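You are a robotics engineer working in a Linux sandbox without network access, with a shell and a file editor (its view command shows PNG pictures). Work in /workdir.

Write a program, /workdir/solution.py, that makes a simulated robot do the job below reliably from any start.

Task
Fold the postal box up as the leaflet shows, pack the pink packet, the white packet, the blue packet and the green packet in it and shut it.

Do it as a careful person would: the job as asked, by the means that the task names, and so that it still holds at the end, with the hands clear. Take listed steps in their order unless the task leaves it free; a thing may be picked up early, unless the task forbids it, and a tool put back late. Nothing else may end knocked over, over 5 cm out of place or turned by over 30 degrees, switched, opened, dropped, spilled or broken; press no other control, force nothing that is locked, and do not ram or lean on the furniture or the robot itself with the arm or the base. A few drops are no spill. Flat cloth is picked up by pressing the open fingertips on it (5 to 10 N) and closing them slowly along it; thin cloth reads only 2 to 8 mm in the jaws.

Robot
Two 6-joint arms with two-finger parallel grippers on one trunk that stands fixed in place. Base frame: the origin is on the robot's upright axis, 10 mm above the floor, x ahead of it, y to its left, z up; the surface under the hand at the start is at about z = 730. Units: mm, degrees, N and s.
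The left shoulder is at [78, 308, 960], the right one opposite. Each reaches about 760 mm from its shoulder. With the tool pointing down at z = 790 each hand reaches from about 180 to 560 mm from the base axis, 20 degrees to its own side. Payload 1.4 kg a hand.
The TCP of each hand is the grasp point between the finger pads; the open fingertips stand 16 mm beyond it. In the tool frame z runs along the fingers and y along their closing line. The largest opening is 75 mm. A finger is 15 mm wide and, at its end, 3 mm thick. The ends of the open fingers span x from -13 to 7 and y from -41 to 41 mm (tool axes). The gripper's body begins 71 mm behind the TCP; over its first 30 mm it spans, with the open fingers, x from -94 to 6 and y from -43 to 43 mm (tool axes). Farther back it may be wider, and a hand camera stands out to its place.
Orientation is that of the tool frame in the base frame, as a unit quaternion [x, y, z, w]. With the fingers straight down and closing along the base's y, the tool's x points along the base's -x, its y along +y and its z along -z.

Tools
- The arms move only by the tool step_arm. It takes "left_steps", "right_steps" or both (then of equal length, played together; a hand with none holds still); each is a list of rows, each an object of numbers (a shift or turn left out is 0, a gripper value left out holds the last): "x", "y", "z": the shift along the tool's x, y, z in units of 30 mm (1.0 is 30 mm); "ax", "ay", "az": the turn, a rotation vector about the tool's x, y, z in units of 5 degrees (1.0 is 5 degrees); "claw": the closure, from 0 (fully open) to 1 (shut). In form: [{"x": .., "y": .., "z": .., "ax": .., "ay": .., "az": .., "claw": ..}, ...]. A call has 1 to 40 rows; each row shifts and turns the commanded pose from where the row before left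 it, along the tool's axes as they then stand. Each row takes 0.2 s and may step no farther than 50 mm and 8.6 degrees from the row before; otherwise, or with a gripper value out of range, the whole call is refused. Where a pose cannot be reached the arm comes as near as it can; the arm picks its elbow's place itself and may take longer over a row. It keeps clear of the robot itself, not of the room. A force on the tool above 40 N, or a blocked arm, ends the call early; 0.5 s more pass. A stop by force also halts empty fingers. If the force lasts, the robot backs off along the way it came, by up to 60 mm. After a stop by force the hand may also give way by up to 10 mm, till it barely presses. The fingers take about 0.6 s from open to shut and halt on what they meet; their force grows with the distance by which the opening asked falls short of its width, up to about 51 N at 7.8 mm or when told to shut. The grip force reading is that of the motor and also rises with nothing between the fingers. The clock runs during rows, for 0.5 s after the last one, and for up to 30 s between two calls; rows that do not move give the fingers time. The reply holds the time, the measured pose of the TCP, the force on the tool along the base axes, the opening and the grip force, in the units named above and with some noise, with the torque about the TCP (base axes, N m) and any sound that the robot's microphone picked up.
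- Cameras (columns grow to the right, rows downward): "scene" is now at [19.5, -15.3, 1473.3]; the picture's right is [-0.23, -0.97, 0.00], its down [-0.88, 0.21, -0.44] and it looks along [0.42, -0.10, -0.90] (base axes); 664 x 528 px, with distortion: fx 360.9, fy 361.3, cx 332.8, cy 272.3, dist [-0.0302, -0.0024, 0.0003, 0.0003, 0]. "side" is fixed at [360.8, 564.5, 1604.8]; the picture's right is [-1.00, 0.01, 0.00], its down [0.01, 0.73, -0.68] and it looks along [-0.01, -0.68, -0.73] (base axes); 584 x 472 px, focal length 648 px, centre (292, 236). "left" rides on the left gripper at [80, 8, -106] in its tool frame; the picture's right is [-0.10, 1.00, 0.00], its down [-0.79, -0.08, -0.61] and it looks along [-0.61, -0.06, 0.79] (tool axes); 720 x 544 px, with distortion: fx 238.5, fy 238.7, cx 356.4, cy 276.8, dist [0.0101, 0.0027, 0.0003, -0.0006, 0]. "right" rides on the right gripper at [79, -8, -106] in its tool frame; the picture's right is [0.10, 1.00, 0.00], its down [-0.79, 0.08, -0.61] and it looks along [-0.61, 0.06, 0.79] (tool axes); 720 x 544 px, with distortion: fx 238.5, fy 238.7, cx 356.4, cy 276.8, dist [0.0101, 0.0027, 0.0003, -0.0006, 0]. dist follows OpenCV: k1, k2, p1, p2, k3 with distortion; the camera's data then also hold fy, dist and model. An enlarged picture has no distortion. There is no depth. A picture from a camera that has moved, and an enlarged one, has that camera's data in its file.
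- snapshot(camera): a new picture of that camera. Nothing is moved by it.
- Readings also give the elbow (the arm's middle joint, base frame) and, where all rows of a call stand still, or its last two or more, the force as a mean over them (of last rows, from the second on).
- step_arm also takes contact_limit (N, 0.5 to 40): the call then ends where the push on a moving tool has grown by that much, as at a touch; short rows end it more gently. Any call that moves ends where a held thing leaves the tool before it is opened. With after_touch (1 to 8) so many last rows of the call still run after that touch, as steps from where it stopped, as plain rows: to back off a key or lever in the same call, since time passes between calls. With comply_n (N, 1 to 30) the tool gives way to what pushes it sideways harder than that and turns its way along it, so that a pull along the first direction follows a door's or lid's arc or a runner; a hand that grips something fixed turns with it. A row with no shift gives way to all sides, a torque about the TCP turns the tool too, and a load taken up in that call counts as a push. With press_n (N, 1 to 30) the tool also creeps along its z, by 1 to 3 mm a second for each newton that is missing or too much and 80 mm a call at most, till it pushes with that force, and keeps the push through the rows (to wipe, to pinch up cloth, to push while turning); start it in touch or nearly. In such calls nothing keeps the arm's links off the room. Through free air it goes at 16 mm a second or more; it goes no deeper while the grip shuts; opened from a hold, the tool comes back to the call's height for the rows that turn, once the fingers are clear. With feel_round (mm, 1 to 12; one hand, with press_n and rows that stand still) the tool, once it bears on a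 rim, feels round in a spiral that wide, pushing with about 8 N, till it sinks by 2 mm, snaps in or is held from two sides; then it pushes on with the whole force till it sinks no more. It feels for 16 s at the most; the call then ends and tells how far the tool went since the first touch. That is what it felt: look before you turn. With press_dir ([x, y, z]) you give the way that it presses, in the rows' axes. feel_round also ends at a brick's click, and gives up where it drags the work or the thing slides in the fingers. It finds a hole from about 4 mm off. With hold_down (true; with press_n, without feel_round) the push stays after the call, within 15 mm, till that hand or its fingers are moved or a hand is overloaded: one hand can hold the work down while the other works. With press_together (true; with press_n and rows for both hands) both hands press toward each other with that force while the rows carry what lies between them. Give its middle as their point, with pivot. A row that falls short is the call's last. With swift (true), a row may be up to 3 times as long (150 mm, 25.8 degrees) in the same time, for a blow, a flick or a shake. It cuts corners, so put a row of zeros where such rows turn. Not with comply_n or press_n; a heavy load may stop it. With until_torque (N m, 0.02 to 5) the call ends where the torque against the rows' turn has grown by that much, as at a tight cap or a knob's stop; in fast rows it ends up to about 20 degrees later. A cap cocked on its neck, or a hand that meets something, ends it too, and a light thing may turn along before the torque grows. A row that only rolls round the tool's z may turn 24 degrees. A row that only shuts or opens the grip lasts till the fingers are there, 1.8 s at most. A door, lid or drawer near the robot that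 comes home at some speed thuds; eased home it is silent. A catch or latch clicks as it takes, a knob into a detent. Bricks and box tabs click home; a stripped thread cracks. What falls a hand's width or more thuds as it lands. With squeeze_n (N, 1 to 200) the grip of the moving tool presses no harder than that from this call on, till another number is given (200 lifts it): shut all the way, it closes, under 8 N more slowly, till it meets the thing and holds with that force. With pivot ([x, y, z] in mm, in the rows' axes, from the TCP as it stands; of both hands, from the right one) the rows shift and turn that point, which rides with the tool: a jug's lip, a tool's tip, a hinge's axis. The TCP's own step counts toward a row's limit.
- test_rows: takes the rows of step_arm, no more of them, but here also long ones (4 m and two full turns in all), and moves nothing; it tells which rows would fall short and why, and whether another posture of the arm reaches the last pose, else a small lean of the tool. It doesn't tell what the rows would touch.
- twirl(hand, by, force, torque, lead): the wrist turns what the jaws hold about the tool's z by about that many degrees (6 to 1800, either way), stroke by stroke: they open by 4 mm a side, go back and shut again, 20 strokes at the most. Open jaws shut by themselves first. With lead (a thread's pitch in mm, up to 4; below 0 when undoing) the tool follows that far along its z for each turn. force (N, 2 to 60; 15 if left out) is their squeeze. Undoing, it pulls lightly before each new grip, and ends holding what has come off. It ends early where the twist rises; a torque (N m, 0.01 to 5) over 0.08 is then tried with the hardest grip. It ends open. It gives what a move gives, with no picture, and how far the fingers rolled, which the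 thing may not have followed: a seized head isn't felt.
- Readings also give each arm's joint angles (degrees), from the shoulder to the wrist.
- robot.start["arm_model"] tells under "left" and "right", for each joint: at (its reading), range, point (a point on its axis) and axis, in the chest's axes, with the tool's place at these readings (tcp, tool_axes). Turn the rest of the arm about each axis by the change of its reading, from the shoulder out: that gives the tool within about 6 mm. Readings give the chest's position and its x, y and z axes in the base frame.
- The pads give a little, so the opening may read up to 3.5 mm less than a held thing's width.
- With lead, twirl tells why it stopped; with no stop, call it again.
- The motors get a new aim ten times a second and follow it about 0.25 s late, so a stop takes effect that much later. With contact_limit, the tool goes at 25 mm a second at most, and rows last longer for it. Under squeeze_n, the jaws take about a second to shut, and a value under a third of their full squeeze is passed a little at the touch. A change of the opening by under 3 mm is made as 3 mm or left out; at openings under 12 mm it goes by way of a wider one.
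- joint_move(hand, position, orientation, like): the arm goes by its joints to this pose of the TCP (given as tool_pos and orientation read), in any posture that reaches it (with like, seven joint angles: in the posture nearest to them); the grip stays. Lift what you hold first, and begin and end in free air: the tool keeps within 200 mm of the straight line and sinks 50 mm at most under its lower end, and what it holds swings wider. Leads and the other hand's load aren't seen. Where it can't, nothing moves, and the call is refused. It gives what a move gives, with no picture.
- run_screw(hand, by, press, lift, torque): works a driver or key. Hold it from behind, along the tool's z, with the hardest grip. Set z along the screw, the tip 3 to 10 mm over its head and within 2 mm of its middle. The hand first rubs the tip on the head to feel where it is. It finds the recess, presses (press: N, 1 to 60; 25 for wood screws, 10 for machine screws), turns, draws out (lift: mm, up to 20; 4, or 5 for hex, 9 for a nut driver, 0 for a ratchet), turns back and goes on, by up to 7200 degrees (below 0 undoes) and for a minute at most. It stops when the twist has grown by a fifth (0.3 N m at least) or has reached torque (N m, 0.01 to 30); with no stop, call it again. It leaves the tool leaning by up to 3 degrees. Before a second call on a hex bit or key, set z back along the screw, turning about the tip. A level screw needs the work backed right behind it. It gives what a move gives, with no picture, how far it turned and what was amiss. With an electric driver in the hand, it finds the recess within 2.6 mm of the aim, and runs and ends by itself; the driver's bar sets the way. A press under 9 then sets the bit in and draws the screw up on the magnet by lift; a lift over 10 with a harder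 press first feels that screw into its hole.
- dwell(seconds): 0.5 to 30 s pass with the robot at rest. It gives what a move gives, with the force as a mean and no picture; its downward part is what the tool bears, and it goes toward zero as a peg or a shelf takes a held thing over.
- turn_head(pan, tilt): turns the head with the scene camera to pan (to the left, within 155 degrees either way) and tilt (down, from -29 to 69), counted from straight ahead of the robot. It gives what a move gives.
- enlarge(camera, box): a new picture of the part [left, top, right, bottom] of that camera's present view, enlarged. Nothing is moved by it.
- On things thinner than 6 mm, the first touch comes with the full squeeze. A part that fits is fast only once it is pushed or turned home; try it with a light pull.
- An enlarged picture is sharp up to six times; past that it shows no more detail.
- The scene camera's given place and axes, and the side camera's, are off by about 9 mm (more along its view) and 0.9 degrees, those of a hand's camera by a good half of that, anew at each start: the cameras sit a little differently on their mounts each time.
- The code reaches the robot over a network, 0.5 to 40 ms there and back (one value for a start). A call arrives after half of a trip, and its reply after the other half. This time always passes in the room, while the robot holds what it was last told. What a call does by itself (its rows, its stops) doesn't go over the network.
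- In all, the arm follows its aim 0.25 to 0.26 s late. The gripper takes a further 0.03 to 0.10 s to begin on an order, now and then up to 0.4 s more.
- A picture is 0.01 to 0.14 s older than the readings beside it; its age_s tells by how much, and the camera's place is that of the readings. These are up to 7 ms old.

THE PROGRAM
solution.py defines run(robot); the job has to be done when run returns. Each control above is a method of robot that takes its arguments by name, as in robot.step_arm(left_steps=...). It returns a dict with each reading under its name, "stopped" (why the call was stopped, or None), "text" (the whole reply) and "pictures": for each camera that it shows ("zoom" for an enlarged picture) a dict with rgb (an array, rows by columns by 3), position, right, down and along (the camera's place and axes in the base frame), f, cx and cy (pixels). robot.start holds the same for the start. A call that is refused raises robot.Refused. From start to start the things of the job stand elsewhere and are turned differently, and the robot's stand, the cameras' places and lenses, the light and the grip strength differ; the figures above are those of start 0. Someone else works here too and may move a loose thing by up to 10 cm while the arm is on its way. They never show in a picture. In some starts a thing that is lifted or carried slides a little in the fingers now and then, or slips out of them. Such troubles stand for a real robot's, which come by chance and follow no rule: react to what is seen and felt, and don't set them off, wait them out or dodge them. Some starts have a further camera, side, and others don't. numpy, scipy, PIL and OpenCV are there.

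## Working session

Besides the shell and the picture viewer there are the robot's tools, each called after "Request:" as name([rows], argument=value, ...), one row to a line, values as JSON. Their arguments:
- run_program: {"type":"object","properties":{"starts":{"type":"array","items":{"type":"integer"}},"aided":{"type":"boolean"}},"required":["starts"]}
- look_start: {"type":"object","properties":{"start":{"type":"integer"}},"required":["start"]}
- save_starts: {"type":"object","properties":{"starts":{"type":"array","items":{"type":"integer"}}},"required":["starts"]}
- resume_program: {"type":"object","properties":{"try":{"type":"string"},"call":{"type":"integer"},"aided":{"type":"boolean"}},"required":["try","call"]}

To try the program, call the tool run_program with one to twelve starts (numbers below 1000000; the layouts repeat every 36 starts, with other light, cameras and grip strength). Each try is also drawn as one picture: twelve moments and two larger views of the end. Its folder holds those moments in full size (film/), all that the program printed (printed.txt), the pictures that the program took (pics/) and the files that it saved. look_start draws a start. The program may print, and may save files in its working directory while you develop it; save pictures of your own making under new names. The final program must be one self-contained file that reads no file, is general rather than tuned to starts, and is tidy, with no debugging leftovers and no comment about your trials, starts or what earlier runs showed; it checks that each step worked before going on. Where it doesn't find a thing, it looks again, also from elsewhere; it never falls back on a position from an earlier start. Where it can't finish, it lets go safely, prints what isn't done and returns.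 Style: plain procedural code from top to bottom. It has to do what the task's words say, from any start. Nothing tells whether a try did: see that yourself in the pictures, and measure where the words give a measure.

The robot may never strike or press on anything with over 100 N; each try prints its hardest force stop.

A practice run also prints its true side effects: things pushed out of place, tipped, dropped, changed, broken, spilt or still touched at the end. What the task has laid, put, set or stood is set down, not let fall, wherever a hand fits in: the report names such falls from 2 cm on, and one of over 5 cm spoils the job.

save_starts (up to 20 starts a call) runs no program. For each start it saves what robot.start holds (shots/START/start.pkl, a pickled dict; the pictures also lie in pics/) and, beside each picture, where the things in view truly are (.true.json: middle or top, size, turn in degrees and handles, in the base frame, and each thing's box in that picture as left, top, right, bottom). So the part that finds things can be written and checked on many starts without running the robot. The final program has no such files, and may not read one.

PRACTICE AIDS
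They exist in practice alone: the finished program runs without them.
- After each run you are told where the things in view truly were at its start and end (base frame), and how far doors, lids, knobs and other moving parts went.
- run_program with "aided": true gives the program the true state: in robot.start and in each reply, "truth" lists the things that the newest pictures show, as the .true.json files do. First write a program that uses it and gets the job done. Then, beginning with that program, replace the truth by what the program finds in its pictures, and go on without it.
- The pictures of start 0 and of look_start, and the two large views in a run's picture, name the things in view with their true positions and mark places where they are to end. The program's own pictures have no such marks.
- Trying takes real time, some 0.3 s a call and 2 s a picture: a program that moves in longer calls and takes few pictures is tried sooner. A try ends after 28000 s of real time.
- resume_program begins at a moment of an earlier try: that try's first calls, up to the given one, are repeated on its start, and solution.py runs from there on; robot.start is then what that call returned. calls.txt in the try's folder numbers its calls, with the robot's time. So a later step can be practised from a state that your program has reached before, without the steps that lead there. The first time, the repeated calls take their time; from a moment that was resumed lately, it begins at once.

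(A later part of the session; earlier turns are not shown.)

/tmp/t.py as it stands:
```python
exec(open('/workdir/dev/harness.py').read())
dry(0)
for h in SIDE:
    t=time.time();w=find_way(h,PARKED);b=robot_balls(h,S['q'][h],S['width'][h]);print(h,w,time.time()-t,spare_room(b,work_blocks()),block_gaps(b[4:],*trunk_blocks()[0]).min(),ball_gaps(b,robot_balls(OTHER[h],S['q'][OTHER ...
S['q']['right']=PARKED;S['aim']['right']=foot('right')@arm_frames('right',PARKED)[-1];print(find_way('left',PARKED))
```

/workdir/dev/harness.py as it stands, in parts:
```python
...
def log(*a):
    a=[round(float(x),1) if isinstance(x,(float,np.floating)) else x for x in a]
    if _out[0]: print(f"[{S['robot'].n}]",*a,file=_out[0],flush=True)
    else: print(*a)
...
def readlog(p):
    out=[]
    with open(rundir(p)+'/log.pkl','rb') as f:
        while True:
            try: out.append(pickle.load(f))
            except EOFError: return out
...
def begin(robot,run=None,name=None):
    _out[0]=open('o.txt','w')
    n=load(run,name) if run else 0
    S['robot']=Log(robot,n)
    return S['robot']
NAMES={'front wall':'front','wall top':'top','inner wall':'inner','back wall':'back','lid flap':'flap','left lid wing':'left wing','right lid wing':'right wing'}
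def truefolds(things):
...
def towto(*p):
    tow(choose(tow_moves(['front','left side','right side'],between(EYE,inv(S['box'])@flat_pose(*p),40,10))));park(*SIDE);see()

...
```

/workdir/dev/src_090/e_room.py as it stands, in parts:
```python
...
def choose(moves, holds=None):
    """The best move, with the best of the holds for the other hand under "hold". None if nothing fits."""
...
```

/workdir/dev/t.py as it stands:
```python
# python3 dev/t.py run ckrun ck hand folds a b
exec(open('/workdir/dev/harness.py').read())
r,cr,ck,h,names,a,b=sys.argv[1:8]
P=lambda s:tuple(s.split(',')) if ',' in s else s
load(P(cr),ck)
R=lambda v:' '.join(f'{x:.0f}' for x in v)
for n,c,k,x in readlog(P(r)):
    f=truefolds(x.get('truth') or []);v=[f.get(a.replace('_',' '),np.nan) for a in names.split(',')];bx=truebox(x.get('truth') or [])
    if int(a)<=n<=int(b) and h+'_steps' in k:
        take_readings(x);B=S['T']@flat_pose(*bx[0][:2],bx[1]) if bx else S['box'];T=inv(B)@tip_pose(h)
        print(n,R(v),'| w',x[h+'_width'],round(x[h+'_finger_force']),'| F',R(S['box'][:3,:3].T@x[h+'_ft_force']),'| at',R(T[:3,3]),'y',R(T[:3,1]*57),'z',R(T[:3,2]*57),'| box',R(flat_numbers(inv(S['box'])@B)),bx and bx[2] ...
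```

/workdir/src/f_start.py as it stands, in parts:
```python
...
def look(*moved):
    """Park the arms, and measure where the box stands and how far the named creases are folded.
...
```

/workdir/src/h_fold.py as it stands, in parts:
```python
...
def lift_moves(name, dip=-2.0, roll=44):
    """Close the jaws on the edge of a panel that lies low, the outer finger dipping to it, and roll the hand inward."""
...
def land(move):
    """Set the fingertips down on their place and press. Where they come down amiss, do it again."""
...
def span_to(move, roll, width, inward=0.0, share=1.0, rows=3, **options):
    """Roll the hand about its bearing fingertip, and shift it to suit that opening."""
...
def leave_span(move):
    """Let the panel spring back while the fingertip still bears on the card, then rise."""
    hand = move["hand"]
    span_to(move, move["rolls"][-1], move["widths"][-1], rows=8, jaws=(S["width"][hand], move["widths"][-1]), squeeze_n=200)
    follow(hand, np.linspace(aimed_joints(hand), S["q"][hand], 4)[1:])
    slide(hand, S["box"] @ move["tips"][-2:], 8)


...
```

```bash
cd /workdir; dev/o | sed 's/| F[^w]*//; s/ at [^w]*/ /'
```

```text
/workdir/runs/093_start62
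[107] lift right 12 2 25
[115] RS 0 | roll -2 -2 w 60 59 14 | box 1 2 0
[116] RS 0 | roll -2 -2 w 59 59 14 | box 1 2 0
[117] RS 4 | roll 1 1 w 59 59 13 | box 1 2 0
[118] RS 10 | roll 6 6 w 59 58 12 | box 1 2 0
[119] RS 19 | roll 12 12 w 58 58 10 | box 1 2 0
[120] RS 28 | roll 20 19 w 58 57 12 | box 1 2 0
[125] look [ 388. -133.   49.] err [-0.7 -1.4 -0. ] 0.79 1.00 RS 8/9
[125] lift right 58.1 
[143] look [ 390. -135.   49.] err [-0.9 -1.7 -0.4] 0.77 1.00 RS 26/26
[143] lift right 59.8 
[153] STOPPED stopped in row 1 (right hand): the force on the tool passed its limit 
[160] look [ 394. -140.   49.] err [-1.1 -0.7  0.5] 0.76 1.00 RS 27/26
[160] lift right 59.8 
[170] STOPPED stopped in row 1 (right hand): the force on the tool passed its limit 
[177] look [ 397. -143.   49.] err [-0.9 -0.4  0.4] 0.76 1.00 RS 27/26
[177] lift right 59.8 
[186] STOPPED stopped in row 2 (right hand): the force on the tool passed its limit 
[193] look [ 398. -144.   49.] err [-0.7 -0.   0.4] 0.77 1.00 RS 28/26
[193] lift right 59.8 
[211] look [ 400. -147.   48.] err [-1.1 -0.9  0.1] 0.78 1.00 RS 40/40
[211] nip right 59.8
[231] look [ 400. -146.   48.] err [-0.3 -0.4  0.1] 0.78 1.00 RS 57/57
[231] tow [ 400.1 -145.6   48.3] ('right', array([350., -40.,  66.]), 60) []
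[240] look [360. -43.  65.] err [-0.6 -1.2 -0.1] 0.85 1.00 RS 57/57
[240] lift right 12 2 20
[246] LS 1 | roll -2 -2 w 60 61 15 | box 1 -1 0
[247] LS 0 | roll -2 -2 w 61 61 14 | box 1 -1 0
[248] LS 4 | roll 1 0 w 61 61 14 | box 1 -1 0
[249] LS 11 | roll 6 5 w 61 60 12 | box 1 -1 0
[250] LS 0 | roll 12 11 w 60 44 0 | box 1 -2 0
[255] look [363. -44.  65.] err [-0.6 -0.4 -0.3] 0.86 1.00 LS 0/0
[255] lift right 8 1 20
[261] LS 0 | roll -2 -2 w 60 61 21 | box 1 -0 0
[262] LS 0 | roll -2 -2 w 61 62 6 | box 1 -0 0
[263] LS 4 | roll 1 0 w 62 61 6 | box 1 -0 0
[264] LS 10 | roll 6 5 w 61 61 5 | box 1 -0 0
[265] LS 0 | roll 12 11 w 61 46 0 | box 1 -1 0
[270] look [365. -45.  65.] err [-1.  -1.4 -0.4] 0.86 1.00 LS 0/0
[270] lift right 17 3 25
[276] LS 1 | roll -2 -2 w 60 62 14 | box 1 -1 -1
[277] LS 0 | roll -2 -3 w 62 62 14 | box 1 -1 -1
[278] LS 4 | roll 1 0 w 62 62 13 | box 1 -1 -1
[279] LS 10 | roll 6 5 w 62 61 15 | box 1 -1 -1
[280] LS 18 | roll 12 10 w 61 61 15 | box 1 -1 -1
[281] LS 29 | roll 20 19 w 61 59 10 | box 1 -1 -1
[286] look [367. -46.  65.] err [-0.8 -1.1  0.4] 0.87 1.00 LS 8/8
[286] lift right 12 2 15
[292] flap 0 | roll -2 -2 w 52 52 11 | box -1 0 -0
[293] flap 1 | roll -2 -1 w 52 51 11 | box -1 0 -0
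[294] flap 4 | roll 1 1 w 51 51 10 | box -1 0 -0
[295] flap 10 | roll 6 6 w 51 51 9 | box -1 0 -0
[296] flap 0 | roll 12 11 w 51 36 0 | box -2 1 -0
[301] look [367. -48.  65.] err [ 0.1 -1.2  0.5] 0.87 1.00 flap 0/0
[301] lift right 8 1 20
[307] flap 0 | roll -2 -2 w 52 52 9 | box -1 1 -1
[308] flap 0 | roll -2 -1 w 52 52 9 | box -1 1 -1
[309] flap 4 | roll 1 1 w 52 52 8 | box -1 1 -1
[310] flap 10 | roll 6 6 w 52 52 7 | box -1 1 -1
[311] flap 0 | roll 12 11 w 52 37 0 | box -2 0 -1
[316] look [366. -50.  65.] err [-0.2 -0.7  0.5] 0.87 1.00 flap 0/0
[316] lift right 17 3 25
[322] flap 0 | roll -2 -2 w 52 52 3 | box 0 1 -0
[323] flap 0 | roll -2 -2 w 52 52 15 | box 0 1 -0
[324] flap 3 | roll 1 1 w 52 52 14 | box 0 1 -0
[325] flap 10 | roll 6 6 w 52 52 15 | box 0 1 -0
[326] flap 19 | roll 12 12 w 52 50 13 | box 0 1 -0
[327] flap 28 | roll 20 21 w 50 43 11 | box 0 1 -0
[332] look [366. -50.  65.] err [-0.5 -0.6  0.5] 0.87 1.00 flap 9/8
[332] lift right 8 1 15
[338] LW 0 | roll -2 -2 w 52 52 12 | box 1 -0 -0
[339] LW 0 | roll -2 -2 w 52 50 8 | box 1 -0 -0
[340] LW 4 | roll 1 1 w 50 50 7 | box 1 -0 -0
[341] LW 1 | roll 6 6 w 50 39 0 | box 1 -0 -0
[346] look [367. -51.  65.] err [-1.2 -0.8  0.4] 0.87 1.00 LW 1/1
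[346] lift right 12 2 20
[352] LW 1 | roll -2 -2 w 52 54 0 | box 1 1 -0
[353] LW 0 | roll -2 -2 w 54 52 10 | box 1 1 -0
[354] LW 4 | roll 1 0 w 52 52 10 | box 1 1 -0
[355] LW 10 | roll 6 5 w 52 52 8 | box 1 1 -0
[356] LW 0 | roll 12 10 w 52 38 0 | box 1 -1 -0
[361] look [368. -51.  65.] err [-0.6 -0.4  0.4] 0.87 1.00 LW 0/0
[361] lift right 17 3 25
[367] LW 0 | roll -2 -2 w 52 52 1 | box 1 0 -0
[368] LW 0 | roll -2 -2 w 52 52 14 | box 1 0 -0
[369] LW 4 | roll 1 0 w 52 51 14 | box 1 0 -0
[370] LW 10 | roll 6 5 w 51 51 15 | box 1 0 -0
[371] LW 0 | roll 12 10 w 51 37 0 | box 1 0 -0
[376] look [368. -51.  65.] err [-0.6 -1.   0.4] 0.88 1.00 LW 0/0
```

```bash
cd /workdir; python3 dev/t.py 93,62 93,62 143 right right_side 146 155;python3 dev/t.py 93,62 93,62 193 right right_side 198 206; python3 - <<'E'
exec(open('/workdir/dev/harness.py').read())
for n,c,k,r in readlog((93,62)):
    if n in (152,153,203): print(n,r['right_joint angles'],r['right_ft_force'],r['right_ft_torque'],r['stopped'],k['right_steps'][0])
E
cat > solution.py <<'E'
exec(open('/workdir/dev/harness.py').read())
def lift2(move,sq,inw,press,seat):
    hand, dip, across = move["hand"], move["rolls"][0], move["widths"][6]
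    move['forces']=move['forces']*press/26
    log("lift", hand, sq,inw,press,seat)
    if land(move):
        span_to(move, dip, move["widths"][4], 1, 0.75, 5, jaws=(75, move["widths"][4] - 5), squeeze_n=6)
        span_to(move, -3, S["width"][hand], 1, seat, 3, jaws=across)
        span_to(move, -3, S["width"][hand], inw, 0.5, 3, jaws=across,squeeze_n=sq)
        for roll in (1,6,12,20):
            span_to(move, roll, S["width"][hand], inw, min(1 + roll / 60, 1.2), 4, jaws=across - min(roll / 2.5, 9))
            if roll>5 and S['robot'].folds[list(move['folds'])[0]]<6: break
    S['trace']=0;leave_span(move);S['trace']=1
def tries(name,vs):
    for v in vs:
        lift2(choose(lift_moves(name,-1.6)),*v);look(name)
        if S['robot'].folds[name]>4.5: break
def run(robot):
    begin(robot,(93,62),240);S['trace']=1
    tries('left side',((12,2,20,0),(12,2,20,-.8),(15,3,25,0)))
    tries('flap',((12,2,15,0),(12,2,20,-.8),(15,3,25,0)))
    tries('left wing',((12,2,20,0),(12,2,20,-.8),(15,3,25,0)))
E
```

```text
146 26 | w 74.9 0 | F -0 -0 2 | at -4 123 8 y 0 57 -2 z 0 -2 -57 | box 1 2 0 0 
147 26 | w 74.9 0 | F -2 0 9 | at -1 123 4 y 0 57 -2 z 1 -2 -57 | box 1 2 0 0 
148 26 | w 74.9 0 | F 1 1 22 | at -1 123 3 y 0 57 -1 z 1 -1 -57 | box 1 2 0 0 
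149 27 | w 62.7 16 | F -1 4 23 | at -1 117 3 y 0 57 -2 z 0 -2 -57 | box 1 2 0 0 
150 27 | w 60.1 9 | F -2 3 18 | at -1 118 3 y 0 57 -2 z 1 -2 -57 | box 1 2 0 0 
151 33 | w 55.4 9 | F 1 4 24 | at -1 118 5 y 0 57 2 z 0 2 -57 | box 1 2 0 0 
152 42 | w 45.5 8 | F -3 5 22 | at -2 120 7 y -1 57 7 z 0 7 -57 | box 1 -1 -1 0 
153 31 | w 42.6 1 | F 1 0 0 | at -4 128 10 y -1 56 8 z -1 8 -56 | box -1 -5 -1 0  the force on the tool passed 
154 26 | w 68.3 0 | F 2 3 22 | at -3 140 6 y -0 57 2 z 0 2 -57 | box -0 -6 -1 0 
155 26 | w 68.6 0 | F 0 0 -1 | at -1 137 7 y -0 57 2 z 1 2 -57 | box -0 -6 -1 0 
198 26 | w 74.9 0 | F 1 1 21 | at -1 127 3 y -0 57 -1 z 1 -1 -57 | box 1 0 -0 0 
199 27 | w 58.1 9 | F -4 2 20 | at -0 119 3 y -1 57 -2 z 0 -2 -57 | box -0 1 -0 0 
200 29 | w 53.5 17 | F 1 5 21 | at 0 120 4 y -1 57 -1 z 1 -1 -57 | box -0 1 -0 0 
201 34 | w 43.6 9 | F -2 4 23 | at -0 123 6 y -1 57 3 z 0 3 -57 | box 1 -1 -0 0 
202 40 | w 40.3 4 | F -1 6 21 | at 0 123 7 y -0 56 8 z 0 8 -56 | box -0 -2 -0 0 
203 51 | w 39.3 13 | F -3 6 21 | at -0 121 10 y -0 54 17 z 0 17 -54 | box 0 -3 -0 0 
204 61 | w 38.3 16 | F 0 6 20 | at -0 118 12 y -0 51 26 z 0 26 -51 | box 0 -3 -0 0 
205 73 | w 35.6 11 | F -3 7 21 | at -0 115 15 y -0 46 34 z 0 34 -46 | box 0 -3 -0 0 
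206 84 | w 35.3 9 | F -4 7 20 | at -1 112 17 y -0 40 41 z 0 41 -40 | box 0 -3 -0 0 
152 [41.3, 41.1, 0.0, 99.6, 41.7, 82.8, -7.0] [-5.6, 1.3, 22.1] [-0.29, -0.52, 0.05] None {'x': -0.07000531750360087, 'y': -0.05758087971366024, 'z': 0.15181201162486863, 'ax': -0.12963932908548603, 'ay': -0.04629535801232003, 'az': 0.07204513199807282, 'claw': 0.45488418286164034}
153 [41.4, 40.9, 0.0, 99.4, 43.0, 81.9, -6.7] [0.7, 0.9, 0.2] [-0.01, -0.01, 0.02] stopped in row 1 (right hand): the force on the tool passed its limit at 40 N (the readings are from after the stop); the commanded pose is now the measured one {'x': -0.08002008026720234, 'y': -0.13563743854753624, 'z': 0.07656532591535854, 'ax': -0.20957736658568377, 'ay': -0.11083016905715992, 'az': -0.04816863705483329, 'claw': 0.5028841828616404}
203 [35.2, 44.0, 0.0, 95.5, 46.4, 73.1, -13.1] [-6.5, 1.9, 21.4] [-0.1, -0.43, 0.02] None {'x': 0.033272124079758686, 'y': -0.18669329751919578, 'z': 0.08048785490291645, 'ax': -0.03386643359938522, 'ay': -0.013637438340719888, 'az': -0.0434536959518673, 'claw': 0.5158075325502661}
```

Request:
resume_program(try="093_start62", call=240, aided=true)

```text
start 62: the program ran to its end; ended at 649 s after 117 calls; force stops 3, the hardest at 40 N; side effects: none; picture: runs/094_start62/film.png
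truly, at the start (base frame, mm): postal box middle [392.0, -134.0, 750.0], turned 139.0 degrees; packet middle [717.0, 242.0, 761.0], turned -20.0 degrees; postal box inside top [391.0, -135.0, 751.0], turned 139.0 degrees; packet middle [575.0, 146.0, 758.0], turned 58.0 degrees; packet middle [488.0, 225.0, 759.0], turned -59.0 degrees; packet middle [718.0, 30.0, 762.0], turned 75.0 degrees; postal box right side middle [294.0, -48.0, 750.0], turned to 0.0 degrees (shut 90.0, open 0.0); postal box right back ear middle [218.0, -135.0, 750.0], turned to 0.0 degrees (shut 90.0, open 0.0); postal box back wall middle [316.0, -221.0, 750.0], turned to -0.0 degrees (shut 90.0, open 0.0); postal box right front ear middle [371.0, 41.0, 750.0], turned to -0.0 degrees (shut 90.0, open 0.0); postal box right lid wing middle [150.0, -227.0, 750.0], turned to 0.0 degrees (shut 90.0, open 0.0); postal box front wall middle [468.0, -46.0, 750.0], turned to -0.0 degrees (shut 90.0, open 0.0); postal box lid middle [244.0, -304.0, 750.0], turned to 0.0 degrees (shut 90.0, open 0.0); postal box left side middle [491.0, -219.0, 750.0], turned to 0.0 degrees (shut 90.0, open 0.0); postal box left back ear middle [415.0, -306.0, 750.0], turned to 0.0 degrees (shut 90.0, open 0.0); postal box wall top middle [486.0, -25.0, 750.0], turned to -0.0 degrees (shut 90.0, open 0.0)
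truly, at the end (base frame, mm): postal box middle [366.0, -50.0, 750.0], turned 155.0 degrees; packet middle [717.0, 242.0, 761.0], turned -20.0 degrees; postal box inside top [366.0, -51.0, 751.0], turned 155.0 degrees; packet middle [575.0, 146.0, 758.0], turned 58.0 degrees; packet middle [488.0, 225.0, 759.0], turned -59.0 degrees; packet middle [718.0, 30.0, 762.0], turned 75.0 degrees; postal box lid flap middle [224.0, -350.0, 752.0], turned to 5.6 degrees (shut 90.0, open 0.0); postal box left lid wing middle [377.0, -309.0, 752.0], turned to 8.7 degrees (shut 90.0, open 0.0); plywood divider middle [28.0, -684.0, 807.0], turned -132.0 degrees; postal box leaflet middle [543.0, -376.0, 881.0], turned -133.0 degrees; postal box lid middle [269.0, -254.0, 750.0], turned to 0.0 degrees (shut 90.0, open 0.0); plywood divider middle [3.0, -712.0, 807.0], turned -132.0 degrees; postal box right lid wing middle [159.0, -205.0, 750.0], turned to 0.0 degrees (shut 90.0, open 0.0); plywood divider middle [-23.0, -741.0, 807.0], turned -132.0 degrees
truly, parts that move: postal box right side turns from 90 (shut) to 0 (open) degrees: 0 at the start, 0 to 112.9 on the way, 57.1 at the end; postal box right back ear turns from 90 (shut) to 0 (open) degrees: 0 at the start, 0 to 0 on the way, 0 at the end; postal box back wall turns from 90 (shut) to 0 (open) degrees: -0 at the start, -0.1 to 0.1 on the way, -0.1 at the end; postal box right front ear turns from 90 (shut) to 0 (open) degrees: -0 at the start, -0 to -0 on the way, -0 at the end; postal box right lid wing turns from 90 (shut) to 0 (open) degrees: 0 at the start, 0 to 0 on the way, 0 at the end; postal box front wall turns from 90 (shut) to 0 (open) degrees: -0 at the start, -0 to 0.3 on the way, 0 at the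 end; postal box lid turns from 90 (shut) to 0 (open) degrees: 0 at the start, 0 to 0.1 on the way, 0 at the end; postal box left side turns from 90 (shut) to 0 (open) degrees: 0 at the start, 0 to 18.3 on the way, 7 at the end
```

```bash
cd /workdir; dev/o | sed 's/| F[^w]*//; s/ at [^w]*/ /; s/| box.*//; s/look.*1.00/look/'
```

```text
/workdir/runs/094_start62
[240] lift right 12 2 20 0
[246] LS 0 | roll -2 -2 w 60 59 20 
[247] LS 0 | roll -3 -3 w 59 55 7 
[248] LS 1 | roll -3 -3 w 55 55 14 
[249] LS 6 | roll 1 1 w 55 55 13 
[250] LS 12 | roll 6 7 w 55 55 12 
[251] LS 18 | roll 12 12 w 55 54 9 
[252] LS 7 | roll 20 20 w 54 43 0 
[257] look LS 7/7
[257] lift right 12 2 15 0
[263] flap 0 | roll -2 -2 w 52 51 4 
[264] flap 0 | roll -3 -3 w 51 51 4 
[265] flap 0 | roll -3 -3 w 51 50 10 
[266] flap 5 | roll 1 1 w 50 50 10 
[267] flap 11 | roll 6 6 w 50 50 9 
[268] flap 0 | roll 12 12 w 50 37 0 
[273] look flap 0/0
[273] lift right 12 2 20 -0.8
[279] flap 0 | roll -2 -1 w 52 52 0 
[280] flap 0 | roll -3 -3 w 52 50 5 
[281] flap 0 | roll -3 -3 w 50 49 10 
[282] flap 5 | roll 1 1 w 49 49 9 
[283] flap 12 | roll 6 6 w 49 48 8 
[284] flap 19 | roll 12 13 w 48 48 11 
[285] flap 4 | roll 20 20 w 48 33 0 
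[290] look flap 3/4
[290] lift right 15 3 25 0
[296] flap 4 | roll -2 -2 w 52 51 8 
[297] flap 4 | roll -3 -3 w 51 51 7 
[298] flap 4 | roll -3 -3 w 51 50 13 
[299] flap 8 | roll 1 1 w 50 50 12 
[300] flap 15 | roll 6 6 w 50 50 10 
[301] flap 18 | roll 12 12 w 50 49 12 
[302] flap 6 | roll 20 19 w 49 34 0 
[307] look flap 3/6
[307] lift right 12 2 20 0
[313] LW 0 | roll -2 -2 w 52 50 0 
[314] LW 0 | roll -3 -3 w 50 48 5 
[315] LW 0 | roll -3 -3 w 48 47 10 
[316] LW 5 | roll 1 1 w 47 47 10 
[317] LW 11 | roll 6 6 w 47 47 9 
[318] LW 0 | roll 12 12 w 47 34 0 
[323] look LW 0/0
[323] lift right 12 2 20 -0.8
[329] LW 0 | roll -2 -2 w 52 51 6 
[330] LW 0 | roll -3 -4 w 51 48 10 
[331] LW 1 | roll -3 -3 w 48 48 9 
[332] LW 6 | roll 1 1 w 48 48 8 
[333] LW 12 | roll 6 6 w 48 47 15 
[334] LW 19 | roll 12 11 w 47 46 13 
[335] LW 3 | roll 20 18 w 46 33 0 
[340] look LW 1/3
[340] lift right 15 3 25 0
[346] LW 3 | roll -2 -2 w 52 51 6 
[347] LW 2 | roll -3 -4 w 51 46 10 
[348] LW 3 | roll -3 -3 w 46 46 9 
[349] LW 8 | roll 1 1 w 46 46 16 
[350] LW 14 | roll 6 6 w 46 45 14 
[351] LW 21 | roll 12 12 w 45 45 12 
[352] LW 30 | roll 20 19 w 45 44 9 
[357] look LW 7/9
```

```bash
cd /workdir; ls; wc -l src/*; cat /tmp/dryall.txt | tail -40; pgrep -af dry
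```

```text
dev
pics
runs
shots
solution.py
src
start0
  183 src/a_geometry.py
  103 src/b_box.py
  197 src/c_camera.py
  118 src/d_move.py
  257 src/e_room.py
  206 src/f_start.py
  476 src/h_fold.py
  107 src/i_pack.py
  157 src/j_arrange.py
  173 src/k_job.py
 1977 total
11158 /bin/bash dev/dryall 0 2 3 4 5 6 7 8 9 10 12 13 14 15 16 17 18 19 21 22 23 25 27 28 29 30 31 32 33 34 35
11164 xargs -n1 -P2 python3 dev/dry.py L
```

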